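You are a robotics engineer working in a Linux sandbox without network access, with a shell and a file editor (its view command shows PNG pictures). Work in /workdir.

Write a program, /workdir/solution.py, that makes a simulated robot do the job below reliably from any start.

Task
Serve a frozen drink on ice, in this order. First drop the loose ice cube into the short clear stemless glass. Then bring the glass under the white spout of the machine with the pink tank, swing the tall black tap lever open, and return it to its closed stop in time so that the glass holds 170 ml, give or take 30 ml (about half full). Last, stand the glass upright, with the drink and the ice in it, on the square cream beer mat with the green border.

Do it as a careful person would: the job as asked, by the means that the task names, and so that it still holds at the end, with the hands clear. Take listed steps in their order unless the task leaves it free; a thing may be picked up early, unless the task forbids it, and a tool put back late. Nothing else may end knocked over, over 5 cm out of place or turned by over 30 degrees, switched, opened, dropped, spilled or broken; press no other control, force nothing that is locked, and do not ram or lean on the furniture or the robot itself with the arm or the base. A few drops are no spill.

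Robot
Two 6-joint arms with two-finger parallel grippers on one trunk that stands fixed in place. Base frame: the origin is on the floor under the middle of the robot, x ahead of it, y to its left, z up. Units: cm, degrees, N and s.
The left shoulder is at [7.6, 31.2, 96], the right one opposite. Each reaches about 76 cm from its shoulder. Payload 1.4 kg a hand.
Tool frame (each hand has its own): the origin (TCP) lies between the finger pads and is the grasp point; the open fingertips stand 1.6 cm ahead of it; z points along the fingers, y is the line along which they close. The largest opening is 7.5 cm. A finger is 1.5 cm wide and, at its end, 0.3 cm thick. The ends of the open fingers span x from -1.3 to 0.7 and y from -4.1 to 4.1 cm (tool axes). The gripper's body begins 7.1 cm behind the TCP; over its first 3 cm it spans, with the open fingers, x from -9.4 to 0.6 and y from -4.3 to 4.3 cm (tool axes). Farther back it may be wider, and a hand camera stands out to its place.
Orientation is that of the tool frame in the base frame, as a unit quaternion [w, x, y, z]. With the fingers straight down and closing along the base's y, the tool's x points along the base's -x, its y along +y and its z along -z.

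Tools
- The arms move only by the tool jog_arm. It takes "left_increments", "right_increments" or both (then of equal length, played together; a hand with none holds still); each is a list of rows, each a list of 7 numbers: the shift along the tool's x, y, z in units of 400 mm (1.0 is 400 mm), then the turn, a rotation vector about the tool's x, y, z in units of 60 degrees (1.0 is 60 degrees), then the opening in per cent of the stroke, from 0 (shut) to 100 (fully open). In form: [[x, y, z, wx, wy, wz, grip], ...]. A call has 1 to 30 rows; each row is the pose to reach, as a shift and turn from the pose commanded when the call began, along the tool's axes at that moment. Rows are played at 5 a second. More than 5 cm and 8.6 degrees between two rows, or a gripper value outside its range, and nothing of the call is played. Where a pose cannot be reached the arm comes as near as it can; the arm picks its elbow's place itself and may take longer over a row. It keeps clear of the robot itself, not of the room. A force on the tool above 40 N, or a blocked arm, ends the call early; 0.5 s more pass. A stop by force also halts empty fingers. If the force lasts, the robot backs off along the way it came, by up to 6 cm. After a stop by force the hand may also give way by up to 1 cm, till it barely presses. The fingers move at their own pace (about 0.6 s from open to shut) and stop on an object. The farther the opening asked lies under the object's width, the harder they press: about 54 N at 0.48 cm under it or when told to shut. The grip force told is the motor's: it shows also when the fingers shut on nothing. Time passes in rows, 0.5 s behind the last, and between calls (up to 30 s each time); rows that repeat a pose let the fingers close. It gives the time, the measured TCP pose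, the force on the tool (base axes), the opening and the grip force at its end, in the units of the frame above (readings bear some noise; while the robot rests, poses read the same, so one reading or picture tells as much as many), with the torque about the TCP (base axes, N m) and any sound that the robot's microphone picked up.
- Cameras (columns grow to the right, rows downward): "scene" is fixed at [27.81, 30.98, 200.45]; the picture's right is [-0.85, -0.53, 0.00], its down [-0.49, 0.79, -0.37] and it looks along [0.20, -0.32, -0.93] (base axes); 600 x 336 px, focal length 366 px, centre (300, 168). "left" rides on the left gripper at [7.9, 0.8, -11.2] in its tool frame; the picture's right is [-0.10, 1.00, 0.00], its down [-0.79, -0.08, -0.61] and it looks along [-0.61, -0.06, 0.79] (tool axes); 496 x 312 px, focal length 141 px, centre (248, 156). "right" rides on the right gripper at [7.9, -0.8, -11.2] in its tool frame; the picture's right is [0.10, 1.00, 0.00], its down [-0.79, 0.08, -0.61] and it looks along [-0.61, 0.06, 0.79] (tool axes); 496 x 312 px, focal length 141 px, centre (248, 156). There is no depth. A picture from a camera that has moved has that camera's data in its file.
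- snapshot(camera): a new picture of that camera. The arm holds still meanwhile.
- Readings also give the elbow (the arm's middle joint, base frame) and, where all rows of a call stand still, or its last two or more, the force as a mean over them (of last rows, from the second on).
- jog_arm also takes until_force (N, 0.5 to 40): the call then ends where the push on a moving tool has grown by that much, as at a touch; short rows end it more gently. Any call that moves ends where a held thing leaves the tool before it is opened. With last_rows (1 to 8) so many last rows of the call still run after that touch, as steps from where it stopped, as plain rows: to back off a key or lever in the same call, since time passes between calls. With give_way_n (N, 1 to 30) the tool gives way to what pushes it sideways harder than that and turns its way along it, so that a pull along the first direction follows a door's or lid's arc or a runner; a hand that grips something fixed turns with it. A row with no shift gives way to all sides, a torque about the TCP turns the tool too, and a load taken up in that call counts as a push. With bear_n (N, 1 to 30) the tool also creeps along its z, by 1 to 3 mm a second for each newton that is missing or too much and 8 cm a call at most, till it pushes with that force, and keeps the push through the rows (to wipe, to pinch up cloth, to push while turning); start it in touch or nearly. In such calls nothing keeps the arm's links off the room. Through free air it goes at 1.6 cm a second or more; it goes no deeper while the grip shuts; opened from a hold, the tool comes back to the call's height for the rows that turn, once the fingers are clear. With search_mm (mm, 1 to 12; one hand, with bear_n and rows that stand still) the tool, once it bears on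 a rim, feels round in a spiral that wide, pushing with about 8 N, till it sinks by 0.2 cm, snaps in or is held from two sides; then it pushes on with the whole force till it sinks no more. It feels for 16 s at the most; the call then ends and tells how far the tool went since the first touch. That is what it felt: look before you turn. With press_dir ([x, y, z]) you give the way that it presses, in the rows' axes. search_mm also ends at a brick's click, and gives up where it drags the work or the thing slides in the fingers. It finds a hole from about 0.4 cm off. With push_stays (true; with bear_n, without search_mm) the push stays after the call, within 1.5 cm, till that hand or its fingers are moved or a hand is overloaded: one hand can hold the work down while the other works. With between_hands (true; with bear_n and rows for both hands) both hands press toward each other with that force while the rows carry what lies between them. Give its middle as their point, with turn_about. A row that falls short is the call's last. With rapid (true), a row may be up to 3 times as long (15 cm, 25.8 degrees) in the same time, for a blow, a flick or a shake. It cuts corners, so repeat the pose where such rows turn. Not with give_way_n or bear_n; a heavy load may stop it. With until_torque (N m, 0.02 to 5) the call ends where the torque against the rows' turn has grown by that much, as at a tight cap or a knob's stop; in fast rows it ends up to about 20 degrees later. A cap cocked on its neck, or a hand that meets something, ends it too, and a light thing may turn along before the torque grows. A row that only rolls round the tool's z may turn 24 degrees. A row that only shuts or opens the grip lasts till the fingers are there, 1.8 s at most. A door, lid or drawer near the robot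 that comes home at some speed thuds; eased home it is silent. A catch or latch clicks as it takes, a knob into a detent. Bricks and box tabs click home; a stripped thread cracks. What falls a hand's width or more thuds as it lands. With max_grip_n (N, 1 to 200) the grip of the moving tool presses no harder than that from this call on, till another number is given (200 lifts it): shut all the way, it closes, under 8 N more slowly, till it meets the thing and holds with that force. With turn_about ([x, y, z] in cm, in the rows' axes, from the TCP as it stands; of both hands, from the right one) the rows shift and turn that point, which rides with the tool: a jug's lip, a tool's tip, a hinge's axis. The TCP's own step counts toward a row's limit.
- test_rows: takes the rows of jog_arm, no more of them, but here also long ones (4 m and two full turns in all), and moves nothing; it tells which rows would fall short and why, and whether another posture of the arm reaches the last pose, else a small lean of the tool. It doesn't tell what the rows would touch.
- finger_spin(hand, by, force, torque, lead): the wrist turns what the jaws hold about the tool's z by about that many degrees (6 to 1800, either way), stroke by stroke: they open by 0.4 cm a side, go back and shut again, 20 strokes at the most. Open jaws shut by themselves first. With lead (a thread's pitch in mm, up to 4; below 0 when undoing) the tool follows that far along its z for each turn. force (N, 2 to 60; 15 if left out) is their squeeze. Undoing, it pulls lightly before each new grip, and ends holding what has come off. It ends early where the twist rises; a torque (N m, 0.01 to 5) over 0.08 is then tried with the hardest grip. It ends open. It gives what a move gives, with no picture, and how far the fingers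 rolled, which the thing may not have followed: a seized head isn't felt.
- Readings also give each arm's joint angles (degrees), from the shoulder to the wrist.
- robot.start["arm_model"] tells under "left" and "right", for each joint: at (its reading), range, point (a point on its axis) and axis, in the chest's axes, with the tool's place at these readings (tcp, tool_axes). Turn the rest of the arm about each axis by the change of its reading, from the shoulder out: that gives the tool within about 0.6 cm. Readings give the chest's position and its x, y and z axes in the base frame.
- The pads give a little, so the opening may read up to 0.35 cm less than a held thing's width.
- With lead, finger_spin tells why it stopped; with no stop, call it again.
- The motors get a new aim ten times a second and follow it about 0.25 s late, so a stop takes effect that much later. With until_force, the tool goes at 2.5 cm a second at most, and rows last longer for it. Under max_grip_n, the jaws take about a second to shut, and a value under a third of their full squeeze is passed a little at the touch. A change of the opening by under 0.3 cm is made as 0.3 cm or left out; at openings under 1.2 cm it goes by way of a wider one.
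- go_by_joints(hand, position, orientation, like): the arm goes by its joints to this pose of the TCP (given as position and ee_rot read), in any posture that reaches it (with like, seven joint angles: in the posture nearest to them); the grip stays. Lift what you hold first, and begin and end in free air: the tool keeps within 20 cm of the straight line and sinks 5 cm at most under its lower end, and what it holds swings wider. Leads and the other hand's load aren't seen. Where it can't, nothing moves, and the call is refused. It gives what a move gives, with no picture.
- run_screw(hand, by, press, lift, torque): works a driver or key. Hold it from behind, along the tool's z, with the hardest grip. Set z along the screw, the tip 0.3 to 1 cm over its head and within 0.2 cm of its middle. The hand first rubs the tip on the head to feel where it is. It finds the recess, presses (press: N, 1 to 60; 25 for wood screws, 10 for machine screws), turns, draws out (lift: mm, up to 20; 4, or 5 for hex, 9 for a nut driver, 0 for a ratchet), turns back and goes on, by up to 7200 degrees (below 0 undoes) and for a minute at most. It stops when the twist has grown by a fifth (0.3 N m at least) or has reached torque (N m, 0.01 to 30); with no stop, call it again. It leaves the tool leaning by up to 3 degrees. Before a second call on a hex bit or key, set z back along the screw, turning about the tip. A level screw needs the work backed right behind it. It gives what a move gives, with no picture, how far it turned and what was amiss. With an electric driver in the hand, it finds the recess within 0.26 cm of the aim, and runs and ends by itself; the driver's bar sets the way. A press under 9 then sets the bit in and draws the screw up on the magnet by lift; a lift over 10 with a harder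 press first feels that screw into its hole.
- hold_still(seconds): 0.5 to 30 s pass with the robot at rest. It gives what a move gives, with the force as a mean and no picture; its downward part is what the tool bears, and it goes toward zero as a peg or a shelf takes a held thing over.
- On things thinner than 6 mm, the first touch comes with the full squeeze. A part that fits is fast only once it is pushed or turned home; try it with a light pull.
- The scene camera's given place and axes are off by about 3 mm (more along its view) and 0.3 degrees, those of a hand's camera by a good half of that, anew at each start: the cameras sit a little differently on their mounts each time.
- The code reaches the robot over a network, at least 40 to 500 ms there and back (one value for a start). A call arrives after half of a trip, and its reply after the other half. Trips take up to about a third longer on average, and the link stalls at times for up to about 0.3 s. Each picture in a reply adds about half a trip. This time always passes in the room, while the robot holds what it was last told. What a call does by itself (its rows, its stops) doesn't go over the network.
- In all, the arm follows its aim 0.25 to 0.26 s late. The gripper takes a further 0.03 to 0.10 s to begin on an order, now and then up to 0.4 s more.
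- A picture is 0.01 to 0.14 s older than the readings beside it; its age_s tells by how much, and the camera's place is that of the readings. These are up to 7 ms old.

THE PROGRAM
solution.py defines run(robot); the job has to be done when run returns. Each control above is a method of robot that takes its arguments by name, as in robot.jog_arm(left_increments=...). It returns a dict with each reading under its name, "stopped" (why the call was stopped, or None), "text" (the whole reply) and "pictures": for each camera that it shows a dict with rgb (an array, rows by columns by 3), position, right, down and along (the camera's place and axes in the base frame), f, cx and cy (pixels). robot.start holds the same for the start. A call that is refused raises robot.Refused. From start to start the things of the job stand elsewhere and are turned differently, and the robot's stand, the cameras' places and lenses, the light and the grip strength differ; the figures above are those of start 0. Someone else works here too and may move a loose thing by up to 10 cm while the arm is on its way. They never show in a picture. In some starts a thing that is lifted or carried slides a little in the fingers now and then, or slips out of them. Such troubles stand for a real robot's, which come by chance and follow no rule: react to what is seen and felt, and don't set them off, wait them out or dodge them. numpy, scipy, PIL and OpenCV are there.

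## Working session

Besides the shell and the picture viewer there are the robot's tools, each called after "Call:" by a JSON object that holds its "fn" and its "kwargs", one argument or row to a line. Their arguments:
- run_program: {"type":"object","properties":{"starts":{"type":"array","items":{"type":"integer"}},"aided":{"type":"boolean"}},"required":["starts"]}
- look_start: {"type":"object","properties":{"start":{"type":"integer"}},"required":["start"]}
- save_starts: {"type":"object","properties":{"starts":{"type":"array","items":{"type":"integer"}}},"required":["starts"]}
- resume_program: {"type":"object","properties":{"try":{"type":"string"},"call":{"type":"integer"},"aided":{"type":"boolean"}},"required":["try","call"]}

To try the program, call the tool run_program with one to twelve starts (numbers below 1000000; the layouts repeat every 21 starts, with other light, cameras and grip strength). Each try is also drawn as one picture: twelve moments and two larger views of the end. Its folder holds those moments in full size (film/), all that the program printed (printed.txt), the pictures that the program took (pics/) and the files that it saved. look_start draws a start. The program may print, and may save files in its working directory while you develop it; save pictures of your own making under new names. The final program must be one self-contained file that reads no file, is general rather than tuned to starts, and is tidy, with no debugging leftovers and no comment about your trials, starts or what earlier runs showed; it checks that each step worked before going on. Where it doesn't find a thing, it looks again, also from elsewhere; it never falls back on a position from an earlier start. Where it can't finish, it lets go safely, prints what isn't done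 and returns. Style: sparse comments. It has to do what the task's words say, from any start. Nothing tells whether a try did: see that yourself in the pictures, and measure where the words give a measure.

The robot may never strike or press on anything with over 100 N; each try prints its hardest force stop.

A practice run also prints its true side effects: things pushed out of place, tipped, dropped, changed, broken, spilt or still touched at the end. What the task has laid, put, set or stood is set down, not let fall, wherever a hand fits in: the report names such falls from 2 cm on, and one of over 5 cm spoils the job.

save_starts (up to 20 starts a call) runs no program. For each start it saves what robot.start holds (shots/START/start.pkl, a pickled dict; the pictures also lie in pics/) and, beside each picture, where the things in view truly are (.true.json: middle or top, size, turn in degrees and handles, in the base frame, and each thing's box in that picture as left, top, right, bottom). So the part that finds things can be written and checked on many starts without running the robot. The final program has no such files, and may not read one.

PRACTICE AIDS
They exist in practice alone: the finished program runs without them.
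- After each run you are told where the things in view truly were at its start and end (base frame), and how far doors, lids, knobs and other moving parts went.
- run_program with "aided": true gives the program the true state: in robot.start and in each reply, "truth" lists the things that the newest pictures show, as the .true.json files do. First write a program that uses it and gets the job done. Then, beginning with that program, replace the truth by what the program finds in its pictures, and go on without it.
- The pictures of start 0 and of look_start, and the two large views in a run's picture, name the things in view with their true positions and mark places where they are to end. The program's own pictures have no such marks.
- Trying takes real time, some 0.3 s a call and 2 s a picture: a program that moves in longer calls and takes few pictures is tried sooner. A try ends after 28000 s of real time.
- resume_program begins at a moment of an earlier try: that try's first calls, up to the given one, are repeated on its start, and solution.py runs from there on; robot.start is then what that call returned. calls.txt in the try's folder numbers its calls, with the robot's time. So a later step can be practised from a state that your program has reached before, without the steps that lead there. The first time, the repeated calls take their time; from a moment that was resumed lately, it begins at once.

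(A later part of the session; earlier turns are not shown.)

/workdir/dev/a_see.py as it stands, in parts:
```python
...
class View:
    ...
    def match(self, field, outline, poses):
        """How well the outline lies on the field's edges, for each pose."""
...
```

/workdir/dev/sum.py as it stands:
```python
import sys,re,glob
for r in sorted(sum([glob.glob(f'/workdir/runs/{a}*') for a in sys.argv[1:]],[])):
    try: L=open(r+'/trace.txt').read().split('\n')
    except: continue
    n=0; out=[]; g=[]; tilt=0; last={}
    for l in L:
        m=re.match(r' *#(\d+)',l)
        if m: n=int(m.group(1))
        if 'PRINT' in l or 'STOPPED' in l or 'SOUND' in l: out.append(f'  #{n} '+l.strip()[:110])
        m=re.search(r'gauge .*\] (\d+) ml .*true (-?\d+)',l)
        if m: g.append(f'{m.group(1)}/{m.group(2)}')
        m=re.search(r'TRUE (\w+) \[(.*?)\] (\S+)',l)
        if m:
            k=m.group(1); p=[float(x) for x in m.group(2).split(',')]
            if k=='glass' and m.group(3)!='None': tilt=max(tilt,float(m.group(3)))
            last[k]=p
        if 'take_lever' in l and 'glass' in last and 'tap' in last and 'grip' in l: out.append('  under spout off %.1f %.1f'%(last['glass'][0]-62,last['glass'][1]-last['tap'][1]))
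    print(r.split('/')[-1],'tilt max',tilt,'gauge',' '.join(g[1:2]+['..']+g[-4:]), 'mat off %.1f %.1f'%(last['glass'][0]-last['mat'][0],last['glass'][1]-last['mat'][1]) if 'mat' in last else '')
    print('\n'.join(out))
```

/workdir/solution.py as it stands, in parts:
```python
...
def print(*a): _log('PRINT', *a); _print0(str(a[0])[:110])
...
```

```bash
cd /workdir && python3 dev/sum.py 024; cat runs/023_start107/pics/166_right.json; ls runs/023_start107/pics | grep png | tr '\n' ' '; ls runs/023_start107/film
```

```text
024_start106 tilt max 3.0 gauge 63/75 .. 155/162 160/166 167/175 169/175 mat off 0.3 0.3
  under spout off -0.4 0.4
  #197 PRINT Served about 169 ml on ice.
024_start107 tilt max 3.0 gauge 82/83 .. 151/158 164/162 165/170 166/170 mat off 0.1 -0.5
  under spout off -0.6 -0.3
  #185 PRINT Served about 166 ml on ice.
024_start109 tilt max 4.0 gauge 74/92 .. 148/158 160/166 167/175 171/175 mat off 0.1 0.2
  #48 SOUND ['heard: thud']
  under spout off -0.7 0.4
  #183 PRINT Served about 171 ml on ice.
{"position": [43.4, -30.29, 101.65], "right": [-0.0609, 0.9924, -0.1072], "down": [-0.2996, 0.0843, 0.9503], "along": [0.9521, 0.0899, 0.2922], "f": 140.7, "cx": 248.0, "cy": 156.0, "age_s": 0.027}000_left.png 000_right.png 000_scene.png 006_left.png 012_right.png 016_right.png 020_right.png 025_left.png 030_right.png 035_left.png 039_left.png 043_left.png 048_left.png 059_left.png 066_left.png 071_right.png 075_right.png 095_right.png 100_right.png 110_left.png 111_left.png 116_left.png 118_left.png 120_left.png 122_left.png 124_left.png 127_left.png 129_left.png 131_left.png 133_left.png 135_left.png 139_left.png 142_left.png 146_left.png 150_left.png 155_left.png 158_left.png 163_right.png 166_right.png 185_left.png 188_left.png 193_right.png 196_right.png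 213_left.png 216_left.png 221_right.png 225_right.png 229_left.png 233_left.png 237_right.png 240_right.png 259_left.png 262_left.png 265_left.png 269_right.png 274_right.png 277_right.png 280_right.png 284_right.png 288_left.png 291_left.png 294_left.png 297_left.png 300_scene.png 00_0s.png
01_24s.png
02_52s.png
03_74s.png
04_101s.png
05_129s.png
06_157s.png
07_197s.png
08_249s.png
09_310s.png
10_383s.png
11_427s.png
```

```bash
cd /workdir && cat > dev/probe.py <<'E'
import numpy as np
def show(r):
    print(r.get('clock'), 'R', r['right_position'], r['right_ee_rot'], 'w', r['right_grip_width'], 'gf', r['right_grasp_force'], 'F', r['right_contact_force'], r.get('stopped'))
    t = r.get('truth')
    if t:
        for x in (t['things'] if isinstance(t, dict) else t):
            if x['name'] in ('ice cube', 'juice glass'):
                print('   ', x['name'], x['centre'], x.get('tilt'))
def run(robot):
    show(robot.start)
    for _ in range(3):
        show(robot.hold_still(seconds=0.5))
    robot.snapshot(camera='right')
E
cp dev/probe.py solution.py
```

```text
(no output)
```

Call:
{"fn": "resume_program", "kwargs": {
  "try": "023_start107",
  "call": 145,
  "aided": true
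}}

```text
start 107: the program ran to its end; ended at 245 s after 4 calls; force stops 0; side effects: juice glass is still touched; picture: runs/025_start107/film.png
truly, at the start (base frame, cm): ice cube middle [50.9, 15.0, 91.2], turned 158.0 degrees; juice glass middle [49.6, -3.6, 94.6], turned -113.0 degrees; beer mat middle [60.9, 14.2, 90.1], turned 58.0 degrees; wine valve stopper middle [48.4, 33.0, 91.5], turned 90.0 degrees; wine valve stopper middle [58.4, 33.0, 91.5], turned 90.0 degrees; finished riesling bottle middle [55.0, 45.0, 105.1], turned -90.0 degrees; lid middle [55.0, 45.0, 119.5], turned -90.0 degrees; tongs middle [55.5, 65.3, 91.5], turned 100.0 degrees; mixer cabinet left door middle [48.9, 28.7, 47.0], turned to 0.0 degrees (shut 0.0, open 100.0); frozen drink tap middle [59.2, -29.0, 126.5], turned to -0.0 degrees (shut 0.0, open 35.0)
truly, at the end (base frame, cm): ice cube middle [62.1, -28.8, 97.2], turned -125.0 degrees; juice glass middle [61.5, -29.1, 97.6], turned -147.0 degrees; beer mat middle [60.9, 14.2, 90.1], turned 58.0 degrees; wine valve stopper middle [48.4, 33.0, 91.5], turned 90.0 degrees; lid middle [55.0, 45.0, 119.5], turned -90.0 degrees; finished riesling bottle middle [55.0, 45.0, 105.1], turned -90.0 degrees; frozen drink machine middle [77.0, -29.0, 117.3], turned -90.0 degrees; frozen drink tap middle [59.2, -29.0, 126.5], turned to -0.0 degrees (shut 0.0, open 35.0); wine valve stopper middle [58.4, 33.0, 91.5], turned 90.0 degrees; wine dispenser red wine button middle [67.3, -55.5, 113.8], slid to -0.0 (shut 0.0, open 0.3); soda carbonator middle [80.2, -3.0, 108.0], turned -90.0 degrees; soda carbonator head middle [75.8, -3.0, 120.9], slid to 0.12 (shut 0.0, open 4.0); glass froster frost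 button middle [74.4, 41.0, 115.2], slid to -0.0 (shut 0.0, open 0.3); tongs middle [55.5, 65.3, 91.5], turned 100.0 degrees; soda carbonator gas button middle [83.6, -3.0, 126.2], slid to -0.0 (shut 0.0, open 0.3)
truly, parts that move: mixer cabinet left door turns from 0 (shut) to 100 (open) degrees: 0 at the start, 0 to 0 on the way, 0 at the end; frozen drink tap turns from 0 (shut) to 35 (open) degrees: -0 at the start, -0 to 29.9 on the way, -0 at the end; glass froster frost button slides from 0 (shut) to 3 (open) mm: -0 at the start, -0 to -0 on the way, -0 at the end; soda carbonator head slides from 0 (shut) to 40 (open) mm: 1.2 at the start, 1.2 to 1.2 on the way, 1.2 at the end; soda carbonator gas button slides from 0 (shut) to 3 (open) mm: -0 at the start, -0 to -0 on the way, -0 at the end; soda carbonator gas valve turns from 0 (shut) to 90 (open) degrees: 0 at the start, 0 to 0 on the way, 0 at the end; wine dispenser red wine button slides from 0 (shut) to 3 (open) mm: -0 at the start, -0 to -0 on the way, -0 at the end
241.1 R [60.8, -29.18, 101.3] [0.575, -0.014, 0.818, -0.001] w 7.06 gf 33.4 F [1.7, 0.0, -0.4] None
    ice cube [62.1, -28.8, 97.2] 92
    juice glass [61.5, -29.1, 97.6] 0
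242.3 R [60.8, -29.18, 101.3] [0.575, -0.014, 0.818, -0.001] w 7.06 gf 34.2 F [1.6, 0.1, 0.0] None
    ice cube [62.1, -28.8, 97.2] 92
    juice glass [61.5, -29.1, 97.6] 0
243.5 R [60.8, -29.18, 101.3] [0.575, -0.014, 0.818, -0.001] w 7.06 gf 34.0 F [1.9, -0.6, 0.0] None
    ice cube [62.1, -28.8, 97.2] 92
    juice glass [61.5, -29.1, 97.6] 0
244.7 R [60.8, -29.18, 101.3] [0.575, -0.014, 0.818, -0.001] w 7.06 gf 33.3 F [3.0, -0.3, -0.4] None
    ice cube [62.1, -28.8, 97.2] 92
    juice glass [61.5, -29.1, 97.6] 0
```

```bash
cd /workdir && cat > solution.py <<'E'
import numpy as np
from scipy.spatial.transform import Rotation
def show(r):
    print(r.get('clock'), 'R', r['right_position'], r['right_ee_rot'], 'w', r['right_grip_width'], 'gf', r['right_grasp_force'], 'F', r['right_contact_force'], r.get('stopped'))
    t = r.get('truth')
    if t:
        for x in (t['things'] if isinstance(t, dict) else t):
            if x['name'] in ('ice cube', 'juice glass'):
                print('   ', x['name'], x['centre'], x.get('tilt'))
def run(robot):
    r = robot.start
    show(r)
    for _ in range(8):
        w, *xyz = r['right_ee_rot']; R = Rotation.from_quat([*xyz, w]).as_matrix()
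        r = robot.jog_arm(right_increments=[[*(np.array([0, 0, 0.7]) @ R / 40), 0, 0, 0, 0]])
        show(r)
    robot.snapshot(camera='right')
E
```

```text
(no output)
```

Call:
{"fn": "resume_program", "kwargs": {
  "try": "023_start107",
  "call": 145,
  "aided": true
}}

```text
start 107: the program ran to its end; ended at 249 s after 9 calls; force stops 0; side effects: juice glass is still touched; picture: runs/026_start107/film.png
truly, at the start (base frame, cm): ice cube middle [50.9, 15.0, 91.2], turned 158.0 degrees; juice glass middle [49.6, -3.6, 94.6], turned -113.0 degrees; beer mat middle [60.9, 14.2, 90.1], turned 58.0 degrees; wine valve stopper middle [48.4, 33.0, 91.5], turned 90.0 degrees; wine valve stopper middle [58.4, 33.0, 91.5], turned 90.0 degrees; finished riesling bottle middle [55.0, 45.0, 105.1], turned -90.0 degrees; lid middle [55.0, 45.0, 119.5], turned -90.0 degrees; tongs middle [55.5, 65.3, 91.5], turned 100.0 degrees; mixer cabinet left door middle [48.9, 28.7, 47.0], turned to 0.0 degrees (shut 0.0, open 100.0); frozen drink tap middle [59.2, -29.0, 126.5], turned to -0.0 degrees (shut 0.0, open 35.0)
truly, at the end (base frame, cm): juice glass middle [60.0, -29.2, 99.6], turned -147.0 degrees; beer mat middle [60.9, 14.2, 90.1], turned 58.0 degrees; frozen drink machine stir switch middle [66.3, -21.5, 109.4], turned to -20.0 degrees (shut -20.0, open 20.0); wine valve stopper middle [48.4, 33.0, 91.5], turned 90.0 degrees; lid middle [55.0, 45.0, 119.5], turned -90.0 degrees; finished riesling bottle middle [55.0, 45.0, 105.1], turned -90.0 degrees; frozen drink tap middle [59.2, -29.0, 126.5], turned to -0.0 degrees (shut 0.0, open 35.0); frozen drink machine middle [77.0, -29.0, 117.3], turned -90.0 degrees; wine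 valve stopper middle [58.4, 33.0, 91.5], turned 90.0 degrees; wine dispenser red wine button middle [67.3, -55.5, 113.8], slid to -0.0 (shut 0.0, open 0.3); soda carbonator head middle [75.8, -3.0, 120.9], slid to 0.12 (shut 0.0, open 4.0); soda carbonator middle [80.2, -3.0, 108.0], turned -90.0 degrees; glass froster frost button middle [74.4, 41.0, 115.2], slid to -0.0 (shut 0.0, open 0.3); tongs middle [55.5, 65.3, 91.5], turned 100.0 degrees; soda carbonator gas button middle [83.6, -3.0, 126.2], slid to -0.0 (shut 0.0, open 0.3)
truly, parts that move: mixer cabinet left door turns from 0 (shut) to 100 (open) degrees: 0 at the start, 0 to 0 on the way, 0 at the end; frozen drink tap turns from 0 (shut) to 35 (open) degrees: -0 at the start, -0 to -0 on the way, -0 at the end; frozen drink machine stir switch turns from -20 (shut) to 20 (open) degrees: -20 at the start, -20 to -20 on the way, -20 at the end; wine dispenser red wine button slides from 0 (shut) to 3 (open) mm: -0 at the start, -0 to -0 on the way, -0 at the end; soda carbonator head slides from 0 (shut) to 40 (open) mm: 1.2 at the start, 1.2 to 1.2 on the way, 1.2 at the end; glass froster frost button slides from 0 (shut) to 3 (open) mm: -0 at the start, -0 to -0 on the way, -0 at the end; soda carbonator gas button slides from 0 (shut) to 3 (open) mm: -0 at the start, -0 to -0 on the way, -0 at the end
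241.1 R [60.8, -29.18, 101.3] [0.575, -0.014, 0.818, -0.001] w 7.06 gf 33.4 F [1.7, 0.0, -0.4] None
    juice glass [61.5, -29.1, 97.6] 0
242.0 R [60.61, -29.23, 101.33] [0.572, -0.014, 0.82, -0.001] w 7.06 gf 33.5 F [0.0, 0.2, -2.0] None
    juice glass [61.3, -29.1, 97.6] 0
242.9 R [60.45, -29.26, 101.36] [0.562, -0.013, 0.827, -0.001] w 7.06 gf 33.6 F [-1.2, -0.1, -2.9] None
    juice glass [61.1, -29.1, 97.6] 0
243.8 R [60.24, -29.22, 101.42] [0.554, -0.014, 0.833, -0.001] w 7.06 gf 32.8 F [0.1, -0.4, -4.1] None
    juice glass [60.8, -29.2, 97.6] 1
244.7 R [59.93, -29.23, 101.5] [0.545, -0.014, 0.839, -0.001] w 7.06 gf 33.0 F [-1.7, -0.4, -5.0] None
    juice glass [60.4, -29.2, 97.7] 2
245.7 R [59.74, -29.25, 101.54] [0.537, -0.014, 0.844, -0.001] w 7.06 gf 32.7 F [-1.0, 0.1, -5.4] None
    juice glass [60.2, -29.2, 97.7] 3
246.6 R [59.6, -29.28, 102.01] [0.532, -0.014, 0.846, -0.002] w 7.06 gf 32.4 F [-1.9, 0.1, -7.9] None
    juice glass [60.0, -29.2, 98.2] 4
247.5 R [59.68, -29.25, 102.75] [0.534, -0.014, 0.846, -0.002] w 7.06 gf 32.9 F [-1.1, 0.0, -6.4] None
    juice glass [60.1, -29.2, 98.9] 4
248.4 R [59.6, -29.27, 103.4] [0.533, -0.014, 0.846, -0.002] w 7.06 gf 33.0 F [-1.6, 0.5, -6.5] None
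    juice glass [60.0, -29.2, 99.6] 4
```

```bash
cd /workdir && cp dev/probe.py solution.py && sed -i 's/range(3)/range(1)/' solution.py
```

```text
(no output)
```

Call:
{"fn": "resume_program", "kwargs": {
  "try": "023_start107",
  "call": 146,
  "aided": true
}}

```text
start 107: the program ran to its end; ended at 245 s after 2 calls; force stops 0; side effects: juice glass is still touched; picture: runs/027_start107/film.png
truly, at the start (base frame, cm): ice cube middle [50.9, 15.0, 91.2], turned 158.0 degrees; juice glass middle [49.6, -3.6, 94.6], turned -113.0 degrees; beer mat middle [60.9, 14.2, 90.1], turned 58.0 degrees; wine valve stopper middle [48.4, 33.0, 91.5], turned 90.0 degrees; wine valve stopper middle [58.4, 33.0, 91.5], turned 90.0 degrees; finished riesling bottle middle [55.0, 45.0, 105.1], turned -90.0 degrees; lid middle [55.0, 45.0, 119.5], turned -90.0 degrees; tongs middle [55.5, 65.3, 91.5], turned 100.0 degrees; mixer cabinet left door middle [48.9, 28.7, 47.0], turned to 0.0 degrees (shut 0.0, open 100.0); frozen drink tap middle [59.2, -29.0, 126.5], turned to -0.0 degrees (shut 0.0, open 35.0)
truly, at the end (base frame, cm): juice glass middle [61.5, -29.2, 98.9], turned -147.0 degrees; beer mat middle [60.9, 14.2, 90.1], turned 58.0 degrees; frozen drink machine stir switch middle [66.3, -21.5, 109.4], turned to -20.0 degrees (shut -20.0, open 20.0); wine valve stopper middle [48.4, 33.0, 91.5], turned 90.0 degrees; lid middle [55.0, 45.0, 119.5], turned -90.0 degrees; finished riesling bottle middle [55.0, 45.0, 105.1], turned -90.0 degrees; frozen drink machine middle [77.0, -29.0, 117.3], turned -90.0 degrees; frozen drink tap middle [59.2, -29.0, 126.5], turned to -0.0 degrees (shut 0.0, open 35.0); wine valve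 stopper middle [58.4, 33.0, 91.5], turned 90.0 degrees; wine dispenser red wine button middle [67.3, -55.5, 113.8], slid to -0.0 (shut 0.0, open 0.3); soda carbonator middle [80.2, -3.0, 108.0], turned -90.0 degrees; soda carbonator head middle [75.8, -3.0, 120.9], slid to 0.12 (shut 0.0, open 4.0); glass froster frost button middle [74.4, 41.0, 115.2], slid to -0.0 (shut 0.0, open 0.3); tongs middle [55.5, 65.3, 91.5], turned 100.0 degrees; soda carbonator gas button middle [83.6, -3.0, 126.2], slid to -0.0 (shut 0.0, open 0.3)
truly, parts that move: mixer cabinet left door turns from 0 (shut) to 100 (open) degrees: 0 at the start, 0 to 0 on the way, 0 at the end; frozen drink tap turns from 0 (shut) to 35 (open) degrees: -0 at the start, -0 to -0 on the way, -0 at the end; frozen drink machine stir switch turns from -20 (shut) to 20 (open) degrees: -20 at the start, -20 to -20 on the way, -20 at the end; wine dispenser red wine button slides from 0 (shut) to 3 (open) mm: -0 at the start, -0 to -0 on the way, -0 at the end; soda carbonator head slides from 0 (shut) to 40 (open) mm: 1.2 at the start, 1.2 to 1.2 on the way, 1.2 at the end; glass froster frost button slides from 0 (shut) to 3 (open) mm: -0 at the start, -0 to -0 on the way, -0 at the end; soda carbonator gas button slides from 0 (shut) to 3 (open) mm: -0 at the start, -0 to -0 on the way, -0 at the end
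243.2 R [60.85, -29.27, 102.74] [0.566, -0.013, 0.824, -0.002] w 7.06 gf 33.8 F [1.9, -0.3, -4.4] None
    juice glass [61.5, -29.2, 98.9] 1
244.4 R [60.85, -29.27, 102.75] [0.566, -0.013, 0.824, -0.003] w 7.06 gf 32.9 F [1.1, -0.1, -4.5] None
    juice glass [61.5, -29.2, 98.9] 1
```

Call:
{"fn": "resume_program", "kwargs": {
  "try": "023_start107",
  "call": 171,
  "aided": true
}}

```text
start 107: the program ran to its end; ended at 284 s after 2 calls; force stops 0; side effects: juice glass is still touched; picture: runs/028_start107/film.png
truly, at the start (base frame, cm): ice cube middle [50.9, 15.0, 91.2], turned 158.0 degrees; juice glass middle [49.6, -3.6, 94.6], turned -113.0 degrees; beer mat middle [60.9, 14.2, 90.1], turned 58.0 degrees; wine valve stopper middle [48.4, 33.0, 91.5], turned 90.0 degrees; wine valve stopper middle [58.4, 33.0, 91.5], turned 90.0 degrees; finished riesling bottle middle [55.0, 45.0, 105.1], turned -90.0 degrees; lid middle [55.0, 45.0, 119.5], turned -90.0 degrees; tongs middle [55.5, 65.3, 91.5], turned 100.0 degrees; mixer cabinet left door middle [48.9, 28.7, 47.0], turned to 0.0 degrees (shut 0.0, open 100.0); frozen drink tap middle [59.2, -29.0, 126.5], turned to -0.0 degrees (shut 0.0, open 35.0)
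truly, at the end (base frame, cm): juice glass middle [57.3, -29.4, 100.0], turned -148.0 degrees; beer mat middle [60.9, 14.2, 90.1], turned 58.0 degrees; frozen drink machine stir switch middle [66.3, -21.5, 109.4], turned to -20.0 degrees (shut -20.0, open 20.0); wine valve stopper middle [48.4, 33.0, 91.5], turned 90.0 degrees; lid middle [55.0, 45.0, 119.5], turned -90.0 degrees; frozen drink tap middle [59.2, -29.0, 126.5], turned to -0.0 degrees (shut 0.0, open 35.0); finished riesling bottle middle [55.0, 45.0, 105.1], turned -90.0 degrees; frozen drink machine middle [77.0, -29.0, 117.3], turned -90.0 degrees; wine valve stopper middle [58.4, 33.0, 91.5], turned 90.0 degrees; wine dispenser red wine button middle [67.3, -55.5, 113.8], slid to -0.0 (shut 0.0, open 0.3); soda carbonator head middle [75.8, -3.0, 120.9], slid to 0.12 (shut 0.0, open 4.0); soda carbonator middle [80.2, -3.0, 108.0], turned -90.0 degrees; glass froster frost button middle [74.4, 41.0, 115.2], slid to -0.0 (shut 0.0, open 0.3); tongs middle [55.5, 65.3, 91.5], turned 100.0 degrees; soda carbonator gas button middle [83.6, -3.0, 126.2], slid to -0.0 (shut 0.0, open 0.3)
truly, parts that move: mixer cabinet left door turns from 0 (shut) to 100 (open) degrees: 0 at the start, 0 to 0 on the way, 0 at the end; frozen drink tap turns from 0 (shut) to 35 (open) degrees: -0 at the start, -0 to -0 on the way, -0 at the end; frozen drink machine stir switch turns from -20 (shut) to 20 (open) degrees: -20 at the start, -20 to -20 on the way, -20 at the end; wine dispenser red wine button slides from 0 (shut) to 3 (open) mm: -0 at the start, -0 to -0 on the way, -0 at the end; soda carbonator head slides from 0 (shut) to 40 (open) mm: 1.2 at the start, 1.2 to 1.2 on the way, 1.2 at the end; glass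 froster frost button slides from 0 (shut) to 3 (open) mm: -0 at the start, -0 to -0 on the way, -0 at the end; soda carbonator gas button slides from 0 (shut) to 3 (open) mm: -0 at the start, -0 to -0 on the way, -0 at the end
282.8 R [58.46, -29.24, 103.86] [0.567, -0.017, 0.823, 0.001] w 6.69 gf 35.3 F [5.1, -0.4, -2.4] None
    juice glass [57.3, -29.4, 100.0] 1
284.0 R [58.46, -29.24, 103.85] [0.567, -0.017, 0.823, 0.001] w 6.69 gf 34.8 F [4.7, 0.1, -2.3] None
    juice glass [57.3, -29.4, 100.0] 1
```

Call:
{"fn": "resume_program", "kwargs": {
  "try": "023_start107",
  "call": 213,
  "aided": true
}}

```text
start 107: the program ran to its end; ended at 355 s after 2 calls; force stops 0; side effects: juice glass tipped; spilled 169 ml or g; juice glass was dropped, not set down; something was spilt; picture: runs/029_start107/film.png
truly, at the start (base frame, cm): ice cube middle [50.9, 15.0, 91.2], turned 158.0 degrees; juice glass middle [49.6, -3.6, 94.6], turned -113.0 degrees; beer mat middle [60.9, 14.2, 90.1], turned 58.0 degrees; wine valve stopper middle [48.4, 33.0, 91.5], turned 90.0 degrees; wine valve stopper middle [58.4, 33.0, 91.5], turned 90.0 degrees; finished riesling bottle middle [55.0, 45.0, 105.1], turned -90.0 degrees; lid middle [55.0, 45.0, 119.5], turned -90.0 degrees; tongs middle [55.5, 65.3, 91.5], turned 100.0 degrees; mixer cabinet left door middle [48.9, 28.7, 47.0], turned to 0.0 degrees (shut 0.0, open 100.0); frozen drink tap middle [59.2, -29.0, 126.5], turned to -0.0 degrees (shut 0.0, open 35.0)
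truly, at the end (base frame, cm): juice glass middle [59.0, -8.2, 93.7], turned 129.0 degrees; beer mat middle [60.9, 14.2, 90.1], turned 58.0 degrees; frozen drink machine stir switch middle [66.3, -21.5, 109.4], turned to -20.0 degrees (shut -20.0, open 20.0); frozen drink machine chill switch middle [66.3, -36.5, 109.4], turned to -20.0 degrees (shut -20.0, open 20.0); frozen drink tap middle [59.2, -29.0, 126.5], turned to -0.0 degrees (shut 0.0, open 35.0); wine valve stopper middle [48.4, 33.0, 91.5], turned 90.0 degrees; lid middle [55.0, 45.0, 119.5], turned -90.0 degrees; finished riesling bottle middle [55.0, 45.0, 105.1], turned -90.0 degrees; frozen drink machine middle [77.0, -29.0, 117.3], turned -90.0 degrees; wine valve stopper middle [58.4, 33.0, 91.5], turned 90.0 degrees; soda carbonator head middle [75.8, -3.0, 120.9], slid to 0.12 (shut 0.0, open 4.0); soda carbonator middle [80.2, -3.0, 108.0], turned -90.0 degrees; wine dispenser red wine button middle [67.3, -55.5, 113.8], slid to -0.0 (shut 0.0, open 0.3); soda carbonator gas button middle [83.6, -3.0, 126.2], slid to -0.0 (shut 0.0, open 0.3); glass froster frost button middle [74.4, 41.0, 115.2], slid to -0.0 (shut 0.0, open 0.3); tongs middle [55.5, 65.3, 91.5], turned 100.0 degrees
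truly, parts that move: mixer cabinet left door turns from 0 (shut) to 100 (open) degrees: 0 at the start, 0 to 0 on the way, 0 at the end; frozen drink tap turns from 0 (shut) to 35 (open) degrees: -0 at the start, -0 to -0 on the way, -0 at the end; frozen drink machine stir switch turns from -20 (shut) to 20 (open) degrees: -20 at the start, -20 to -20 on the way, -20 at the end; wine dispenser red wine button slides from 0 (shut) to 3 (open) mm: -0 at the start, -0 to -0 on the way, -0 at the end; soda carbonator head slides from 0 (shut) to 40 (open) mm: 1.2 at the start, 1.2 to 1.2 on the way, 1.2 at the end; glass froster frost button slides from 0 (shut) to 3 (open) mm: -0 at the start, -0 to -0 on the way, -0 at the end; soda carbonator gas button slides from 0 (shut) to 3 (open) mm: -0 at the start, -0 to -0 on the way, -0 at the end; soda carbonator gas valve turns from 0 (shut) to 90 (open) degrees: 0 at the start, 0 to 0 on the way, 0 at the end
353.0 R [58.35, -22.63, 106.1] [0.607, -0.061, 0.792, 0.042] w 0.0 gf 18.8 F [0.3, -0.5, -2.5] None
    juice glass [59.0, -8.2, 93.7] 99
354.2 R [58.36, -22.63, 106.11] [0.607, -0.061, 0.791, 0.042] w 0.0 gf 18.2 F [-0.2, 0.0, -2.3] None
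    juice glass [59.0, -8.2, 93.7] 99
```

```bash
cd /workdir && cat > dev/wid.py <<'E'
import re,glob,sys
for r in sorted(sum([glob.glob(f'/workdir/runs/{a}*/trace.txt') for a in sys.argv[1:]],[])):
    out=[];cur=None
    for l in open(r):
        m=re.match(r'#(\d+) t(\d+) (\w) .* w ([\d.]+) F .*\] (\S*)',l)
        if not m: continue
        n,t,s,w,who=m.groups(); w=float(w)
        if who.startswith('grip<take_glass') or who.startswith('grip<take_ice'):
            cur=[s,int(t),int(t),[w]]; out.append(cur); continue
        if cur and s==cur[0]:
            if who.startswith('grip<') : cur=None; continue
            cur[2]=int(t)
            if abs(w-cur[3][-1])>0.03: cur[3].append(w)
    print(r.split('/')[-2],' | '.join(f"{s} {b-a}s "+'>'.join(map(str,w)) for s,a,b,w in out))
E
python3 dev/wid.py 01 02
```

```text
014_start2 l 11s 2.34 | r 32s 7.01 | r 18s 6.91 | r 31s 6.69 | l 33s 7.1
015_start1 
015_start2 l 12s 2.34 | r 23s 7.07 | r 22s 6.98>6.94 | l 49s 7.1
015_start3 l 12s 2.35 | r 22s 6.97>6.82 | r 8s 7.08>1.28 | r 49s 6.97>6.8
016_start1 r 15s 6.7 | l 13s 2.36 | r 18s 6.76 | r 22s 6.79>6.76
016_start2 l 12s 2.34 | r 22s 7.07 | r 22s 7.17>7.07 | l 15s 7.23
018_start3 l 14s 2.35 | r 21s 7.06 | r 23s 7.39
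018_start4 l 15s 2.38 | r 23s 7.03 | r 21s 7.13 | l 16s 6.83>6.77
018_start5 r 13s 6.88 | l 12s 2.37 | r 18s 6.75>6.59
018_start6 l 11s 2.37 | r 18s 6.97 | r 20s 7.02>6.95 | l 13s 6.83>6.79
019_start10 l 10s 2.35 | r 18s 6.74 | r 17s 6.75 | l 15s 7.02
019_start11 l 15s 2.36 | r 17s 6.99 | r 18s 7.29>7.12 | l 12s 6.78>6.75
019_start12 l 12s 2.35 | r 18s 6.75
019_start7 l 11s 2.34 | r 16s 7.07>6.85 | r 21s 6.98>6.91>6.72 | l 15s 6.98>6.82>6.78
019_start8 l 13s 2.35 | r 19s 6.93 | r 24s 6.87>6.81>6.7 | l 17s 7.28>7.08
019_start9 l 14s 2.35 | r 17s 6.58 | r 25s 6.75>6.5
020_start13 l 11s 2.38 | r 18s 6.97
020_start14 l 15s 2.34 | r 16s 6.99 | r 22s 7.05
020_start15 l 0s 0.0 | l 15s 2.35 | r 19s 6.88
020_start16 l 12s 2.35 | r 18s 6.68 | r 25s 6.98>6.92
020_start17 l 13s 2.35 | r 3s 6.67>2.3 | r 15s 6.65 | r 21s 6.85>6.74
020_start18 r 12s 6.82 | l 13s 2.37 | r 18s 6.82
021_start0 
021_start13 l 13s 2.38 | r 17s 6.94 | r 22s 7.04 | l 12s 7.04
021_start15 l 15s 2.31 | r 11s 6.88>6.95>6.15 | r 13s 6.71 | r 23s 6.67 | l 14s 6.87
021_start18 r 12s 6.75 | l 12s 2.34 | r 18s 6.72 | r 23s 6.72 | l 12s 7.07
021_start19 l 12s 2.34 | r 18s 7.13 | r 20s 7.06 | l 16s 6.63
021_start20 l 11s 2.36 | r 18s 6.84 | r 18s 7.02 | l 13s 7.04>7.0
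022_start0 l 17s 2.38 | r 9s 6.8>5.97 | r 18s 6.99 | r 23s 6.99 | l 15s 6.99>6.55
022_start12 l 13s 2.35 | r 18s 6.78 | r 22s 6.72 | l 15s 7.24
022_start22 r 15s 6.76 | l 12s 2.39 | r 18s 6.67 | r 22s 6.83
022_start26 r 13s 7.15 | l 14s 2.35 | r 20s 6.97 | r 23s 7.12 | l 18s 6.97>6.9
022_start36 l 19s 2.38 | r 18s 6.7 | r 20s 6.83 | l 18s 6.96
024_start106 r 14s 6.88>6.84 | l 13s 2.36 | r 18s 6.76 | r 22s 6.84>6.8
024_start107 l 11s 2.35 | r 18s 6.89 | r 21s 7.06 | l 12s 6.93>6.82
024_start109 l 14s 2.37 | r 20s 6.92 | r 19s 7.18 | l 16s 6.85>6.73
```

```bash
cd /workdir && cat > solution.py <<'E'
import numpy as np
from scipy.spatial.transform import Rotation
def show(r):
    t = r.get('truth'); s = ''
    if t:
        for x in (t['things'] if isinstance(t, dict) else t):
            if x['name'] in ('juice glass',): s = f"{x['centre']} {x.get('tilt')}"
    print(r.get('clock'), r['right_position'], 'w', r['right_grip_width'], 'gf', r['right_grasp_force'], 'Fz', r['right_contact_force'][2], s, (r.get('stopped') or '')[:40])
def run(robot):
    r = robot.start
    show(r)
    for _ in range(6):
        show(robot.hold_still(seconds=1.5))
    for f in (20, 12, 8, 6, 4, 3, 2):
        print(f, end=' ')
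        show(robot.jog_arm(right_increments=[[0] * 7] * 6, max_grip_n=f))
E
```

```text
(no output)
```

Call:
{"fn": "resume_program", "kwargs": {
  "try": "023_start107",
  "call": 146,
  "aided": true
}}

```text
start 107: the program ran to its end; ended at 270 s after 13 calls; force stops 0; side effects: none; picture: runs/030_start107/film.png
truly, at the start (base frame, cm): ice cube middle [50.9, 15.0, 91.2], turned 158.0 degrees; juice glass middle [49.6, -3.6, 94.6], turned -113.0 degrees; beer mat middle [60.9, 14.2, 90.1], turned 58.0 degrees; wine valve stopper middle [48.4, 33.0, 91.5], turned 90.0 degrees; wine valve stopper middle [58.4, 33.0, 91.5], turned 90.0 degrees; finished riesling bottle middle [55.0, 45.0, 105.1], turned -90.0 degrees; lid middle [55.0, 45.0, 119.5], turned -90.0 degrees; tongs middle [55.5, 65.3, 91.5], turned 100.0 degrees; mixer cabinet left door middle [48.9, 28.7, 47.0], turned to 0.0 degrees (shut 0.0, open 100.0); frozen drink tap middle [59.2, -29.0, 126.5], turned to -0.0 degrees (shut 0.0, open 35.0)
truly, at the end (base frame, cm): juice glass middle [61.3, -29.0, 97.6], turned -155.0 degrees; beer mat middle [60.9, 14.2, 90.1], turned 58.0 degrees; frozen drink machine chill switch middle [66.3, -36.5, 109.4], turned to -20.0 degrees (shut -20.0, open 20.0); frozen drink machine stir switch middle [66.3, -21.5, 109.4], turned to -20.0 degrees (shut -20.0, open 20.0); frozen drink tap middle [59.2, -29.0, 126.5], turned to -0.0 degrees (shut 0.0, open 35.0); frozen drink machine middle [77.0, -29.0, 117.3], turned -90.0 degrees; wine valve stopper middle [48.4, 33.0, 91.5], turned 90.0 degrees; lid middle [55.0, 45.0, 119.5], turned -90.0 degrees; finished riesling bottle middle [55.0, 45.0, 105.1], turned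 -90.0 degrees; wine dispenser red wine button middle [67.3, -55.5, 113.8], slid to -0.0 (shut 0.0, open 0.3); wine valve stopper middle [58.4, 33.0, 91.5], turned 90.0 degrees; soda carbonator head middle [75.8, -3.0, 120.9], slid to 0.12 (shut 0.0, open 4.0); soda carbonator middle [80.2, -3.0, 108.0], turned -90.0 degrees; glass froster frost button middle [74.4, 41.0, 115.2], slid to -0.0 (shut 0.0, open 0.3); soda carbonator gas button middle [83.6, -3.0, 126.2], slid to -0.0 (shut 0.0, open 0.3); tongs middle [55.5, 65.3, 91.5], turned 100.0 degrees
truly, parts that move: mixer cabinet left door turns from 0 (shut) to 100 (open) degrees: 0 at the start, 0 to 0 on the way, 0 at the end; frozen drink tap turns from 0 (shut) to 35 (open) degrees: -0 at the start, -0 to -0 on the way, -0 at the end; frozen drink machine stir switch turns from -20 (shut) to 20 (open) degrees: -20 at the start, -20 to -20 on the way, -20 at the end; wine dispenser red wine button slides from 0 (shut) to 3 (open) mm: -0 at the start, -0 to -0 on the way, -0 at the end; soda carbonator head slides from 0 (shut) to 40 (open) mm: 1.2 at the start, 1.2 to 1.2 on the way, 1.2 at the end; glass froster frost button slides from 0 (shut) to 3 (open) mm: -0 at the start, -0 to -0 on the way, -0 at the end; soda carbonator gas button slides from 0 (shut) to 3 (open) mm: -0 at the start, -0 to -0 on the way, -0 at the end; soda carbonator gas valve turns from 0 (shut) to 90 (open) degrees: 0 at the start, 0 to 0 on the way, 0 at the end
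243.2 [60.85, -29.27, 102.74] w 7.06 gf 33.8 Fz -4.4 [61.5, -29.2, 98.9] 1 
245.4 [60.85, -29.27, 102.76] w 7.06 gf 32.9 Fz -4.4 [61.5, -29.2, 98.9] 1 
247.6 [60.86, -29.27, 102.79] w 7.06 gf 33.1 Fz -5.4 [61.5, -29.2, 99.0] 1 
249.8 [60.84, -29.27, 102.84] w 7.06 gf 33.4 Fz -4.9 [61.5, -29.2, 99.0] 1 
252.0 [60.85, -29.27, 102.86] w 7.06 gf 33.6 Fz -4.4 [61.5, -29.2, 99.0] 1 
254.2 [60.85, -29.27, 102.89] w 7.06 gf 33.6 Fz -5.1 [61.5, -29.2, 99.0] 1 
256.4 [60.86, -29.28, 102.91] w 7.06 gf 33.4 Fz -4.7 [61.5, -29.2, 99.1] 1 
20 258.3 [60.86, -29.3, 102.93] w 7.08 gf 18.8 Fz -4.2 [61.5, -29.2, 99.1] 1 
12 260.2 [60.87, -29.31, 102.95] w 7.08 gf 12.2 Fz -5.1 [61.5, -29.2, 99.1] 1 
8 262.1 [60.88, -29.32, 102.98] w 7.08 gf 12.4 Fz -5.3 [61.5, -29.2, 99.1] 1 
6 264.6 [61.63, -29.26, 105.92] w 4.8 gf 0.0 Fz -2.6 [61.3, -29.0, 97.6] 0 stopped in row 5 (right hand): the held 
4 266.5 [61.62, -29.31, 105.95] w 1.78 gf 0.1 Fz 0.2 [61.3, -29.0, 97.6] 0 
3 268.4 [61.61, -29.23, 105.95] w 0.0 gf 0.0 Fz -1.7 [61.3, -29.0, 97.6] 0 
2 270.3 [61.61, -29.22, 105.96] w 0.0 gf 0.1 Fz -0.6 [61.3, -29.0, 97.6] 0
```

```bash
cd /workdir && cat > solution.py <<'E'
import numpy as np
from scipy.spatial.transform import Rotation
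def show(r):
    t = r.get('truth'); s = ''
    if t:
        for x in (t['things'] if isinstance(t, dict) else t):
            if x['name'] in ('juice glass',): s = f"{x['centre']} {x.get('tilt')}"
    print(r.get('clock'), r['right_position'], 'w', r['right_grip_width'], 'gf', r['right_grasp_force'], 'Fz', r['right_contact_force'][2], s, (r.get('stopped') or '')[:40])
def run(robot):
    r = robot.start
    show(r)
    for d in [[-1.2, 0, 0]] * 3 + [[0, 1.5, 0]] * 3 + [[0, -1.5, 0]] * 6 + [[0, 1.5, 0]] * 6 + [[0, -1.5, 0]] * 6:
        w, *xyz = r['right_ee_rot']; R = Rotation.from_quat([*xyz, w]).as_matrix()
        r = robot.jog_arm(right_increments=[[*(np.array(d) * k @ R / 40), 0, 0, 0, 0] for k in (0.5, 1)])
        show(r)
        if r['stopped']:
            print(r['text']); break
E
```

```text
(no output)
```

Call:
{"fn": "resume_program", "kwargs": {
  "try": "023_start107",
  "call": 146,
  "aided": true
}}

```text
start 107: the program ran to its end; ended at 270 s after 24 calls; force stops 0; side effects: juice glass is still touched; picture: runs/031_start107/film.png
truly, at the start (base frame, cm): ice cube middle [50.9, 15.0, 91.2], turned 158.0 degrees; juice glass middle [49.6, -3.6, 94.6], turned -113.0 degrees; beer mat middle [60.9, 14.2, 90.1], turned 58.0 degrees; wine valve stopper middle [48.4, 33.0, 91.5], turned 90.0 degrees; wine valve stopper middle [58.4, 33.0, 91.5], turned 90.0 degrees; finished riesling bottle middle [55.0, 45.0, 105.1], turned -90.0 degrees; lid middle [55.0, 45.0, 119.5], turned -90.0 degrees; tongs middle [55.5, 65.3, 91.5], turned 100.0 degrees; mixer cabinet left door middle [48.9, 28.7, 47.0], turned to 0.0 degrees (shut 0.0, open 100.0); frozen drink tap middle [59.2, -29.0, 126.5], turned to -0.0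 degrees (shut 0.0, open 35.0)
truly, at the end (base frame, cm): juice glass middle [57.9, -33.6, 99.4], turned -148.0 degrees; beer mat middle [60.9, 14.2, 90.1], turned 58.0 degrees; frozen drink machine chill switch middle [66.3, -36.5, 109.4], turned to -20.0 degrees (shut -20.0, open 20.0); frozen drink machine stir switch middle [66.3, -21.5, 109.4], turned to -20.0 degrees (shut -20.0, open 20.0); wine valve stopper middle [48.4, 33.0, 91.5], turned 90.0 degrees; lid middle [55.0, 45.0, 119.5], turned -90.0 degrees; finished riesling bottle middle [55.0, 45.0, 105.1], turned -90.0 degrees; frozen drink tap middle [59.2, -29.0, 126.5], turned to -0.0 degrees (shut 0.0, open 35.0); wine dispenser red wine button middle [67.3, -55.5, 113.8], slid to -0.0 (shut 0.0, open 0.3); frozen drink machine middle [77.0, -29.0, 117.3], turned -90.0 degrees; wine valve stopper middle [58.4, 33.0, 91.5], turned 90.0 degrees; glass froster frost button middle [74.4, 41.0, 115.2], slid to -0.0 (shut 0.0, open 0.3); soda carbonator head middle [75.8, -3.0, 120.9], slid to 0.12 (shut 0.0, open 4.0); soda carbonator middle [80.2, -3.0, 108.0], turned -90.0 degrees; tongs middle [55.5, 65.3, 91.5], turned 100.0 degrees; wine dispenser size dial middle [66.2, -72.0, 118.5], turned to 60.0 degrees (shut 0.0, open 120.0)
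truly, parts that move: mixer cabinet left door turns from 0 (shut) to 100 (open) degrees: 0 at the start, 0 to 0 on the way, 0 at the end; frozen drink tap turns from 0 (shut) to 35 (open) degrees: -0 at the start, -0 to -0 on the way, -0 at the end; frozen drink machine stir switch turns from -20 (shut) to 20 (open) degrees: -20 at the start, -20 to -20 on the way, -20 at the end; wine dispenser red wine button slides from 0 (shut) to 3 (open) mm: -0 at the start, -0 to -0 on the way, -0 at the end; soda carbonator head slides from 0 (shut) to 40 (open) mm: 1.2 at the start, 1.2 to 1.2 on the way, 1.2 at the end; glass froster frost button slides from 0 (shut) to 3 (open) mm: -0 at the start, -0 to -0 on the way, -0 at the end; soda carbonator gas button slides from 0 (shut) to 3 (open) mm: -0 at the start, -0 to -0 on the way, -0 at the end; frozen drink machine chill switch turns from -20 (shut) to 20 (open) degrees: -20 at the start, -20 to -20 on the way, -20 at the end
243.2 [60.85, -29.27, 102.74] w 7.06 gf 33.8 Fz -4.4 [61.5, -29.2, 98.9] 1 
244.3 [59.84, -29.32, 103.31] w 7.06 gf 33.2 Fz -1.4 [60.5, -29.2, 99.5] 0 
245.4 [58.69, -29.25, 103.21] w 7.06 gf 33.0 Fz -1.9 [59.3, -29.3, 99.4] 1 
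246.6 [57.47, -29.36, 103.08] w 7.06 gf 33.9 Fz -1.4 [58.1, -29.3, 99.3] 0 
247.7 [57.41, -27.93, 103.06] w 7.06 gf 33.4 Fz -1.6 [58.1, -28.1, 99.3] 1 
248.8 [57.31, -26.5, 103.05] w 7.06 gf 33.6 Fz -3.1 [58.0, -26.7, 99.3] 1 
249.9 [57.14, -25.05, 103.08] w 7.06 gf 34.0 Fz -4.5 [57.8, -25.3, 99.3] 2 
251.0 [57.3, -26.39, 103.06] w 7.06 gf 33.9 Fz -3.1 [57.9, -26.4, 99.3] 1 
252.1 [57.41, -27.8, 103.12] w 7.06 gf 33.3 Fz -1.7 [58.1, -27.7, 99.3] 1 
253.2 [57.45, -29.42, 103.01] w 7.06 gf 33.6 Fz -2.3 [58.1, -29.3, 99.2] 0 
254.3 [57.42, -30.82, 102.98] w 7.06 gf 33.2 Fz -2.3 [58.1, -30.7, 99.2] 0 
255.4 [57.34, -32.21, 103.03] w 7.06 gf 33.0 Fz -2.3 [58.0, -32.1, 99.2] 0 
256.5 [57.24, -33.69, 103.02] w 7.06 gf 32.9 Fz -4.4 [57.9, -33.5, 99.3] 1 
257.6 [57.36, -32.27, 103.03] w 7.06 gf 33.5 Fz -2.2 [58.0, -32.3, 99.2] 0 
258.7 [57.36, -30.86, 102.99] w 7.06 gf 33.4 Fz -3.2 [58.0, -31.0, 99.2] 0 
259.8 [57.36, -29.46, 102.96] w 7.06 gf 33.8 Fz -2.5 [58.0, -29.6, 99.2] 1 
260.9 [57.34, -27.92, 102.99] w 7.06 gf 33.1 Fz -5.0 [58.0, -28.1, 99.2] 1 
262.1 [57.24, -26.48, 103.02] w 7.06 gf 33.4 Fz -3.9 [57.9, -26.7, 99.2] 1 
263.2 [57.15, -25.01, 103.13] w 7.06 gf 32.9 Fz -5.0 [57.8, -25.2, 99.4] 1 
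264.3 [57.32, -26.35, 103.22] w 7.06 gf 33.4 Fz -4.4 [58.0, -26.3, 99.4] 1 
265.4 [57.4, -27.73, 103.23] w 7.06 gf 33.5 Fz -1.3 [58.1, -27.7, 99.4] 1 
266.5 [57.46, -29.31, 103.21] w 7.06 gf 33.3 Fz -1.0 [58.1, -29.2, 99.4] 0 
267.6 [57.42, -30.79, 103.18] w 7.06 gf 33.0 Fz -2.5 [58.1, -30.7, 99.4] 0 
268.7 [57.37, -32.2, 103.14] w 7.06 gf 33.0 Fz -2.8 [58.0, -32.1, 99.4] 0 
269.8 [57.26, -33.74, 103.18] w 7.06 gf 33.2 Fz -4.4 [57.9, -33.6, 99.4] 1
```

```bash
cd /workdir && cat > dev/pics.py <<'E'
import sys,glob,cv2,numpy as np,json
run,side,a,b,out=sys.argv[1],sys.argv[2],int(sys.argv[3]),int(sys.argv[4]),sys.argv[5]
box=[int(x) for x in sys.argv[6].split(',')] if len(sys.argv)>6 else [0,496,0,312]
k=float(sys.argv[7]) if len(sys.argv)>7 else 1
ims=[]
for f in sorted(glob.glob(f'/workdir/runs/{run}/pics/*.png')):
    n,s=f.split('/')[-1][:-4].split('_')
    if a<=int(n)<=b and s[0] in side:
        im=cv2.imread(f)[box[2]:box[3],box[0]:box[1]]; im=cv2.resize(im,None,fx=k,fy=k,interpolation=cv2.INTER_CUBIC)
        cv2.putText(im,n+s[0],(2,14),0,0.5,(0,255,255),1); ims.append(im)
c=max(1,1500//ims[0].shape[1])
while len(ims)%c: ims.append(ims[0]*0)
cv2.imwrite(out,np.vstack([np.hstack(ims[i:i+c]) for i in range(0,len(ims),c)]))
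E
for s in 105 106 109; do ls runs/023_start$s/pics | grep png | sed 's/.png//; s/_left/l/; s/_right/r/' | tr '\n' ' '; echo; echo; done; python3 dev/pics.py 023_start105 lr 26 75 out/a.png
```

```text
000l 000r 000_scene 006l 012r 016r 020r 025l 030r 035l 039l 043l 047l 052r 056r 060r 063r 066_scene 069l 073l 077l 081l 091l 098l 103r 107r 127r 132r 141l 142l 147l 149l 151l 153l 155l 157l 160l 162l 165l 168l 172l 177l 181l 184l 189r 192r 195r 199r 223l 227l 230l 249l 

000l 000r 000_scene 006l 012r 016r 020r 025l 030r 035l 039l 045r 049r 065l 069l 075r 079r 097l 100l 106r 110r 132l 136l 140l 149l 156l 161r 164r 182r 187r 196l 197l 201l 203l 205l 207l 209l 212l 214l 216l 218l 220l 222l 224l 227l 231l 233l 236l 240l 246r 250r 259l 260l 263l 265l 269l 273l 278l 282r 285r 288r 301l 306r 309r 312r 333r 

000l 000r 000_scene 006l 012r 016r 020r 025l 030r 035l 039l 044l 048l 061l 069l 075r 078r 104r 109r 119l 120l 125l 127l 129l 131l 133l 137l 142l 146l 150l 154r 158r 184l 188l 192l 210l 
```

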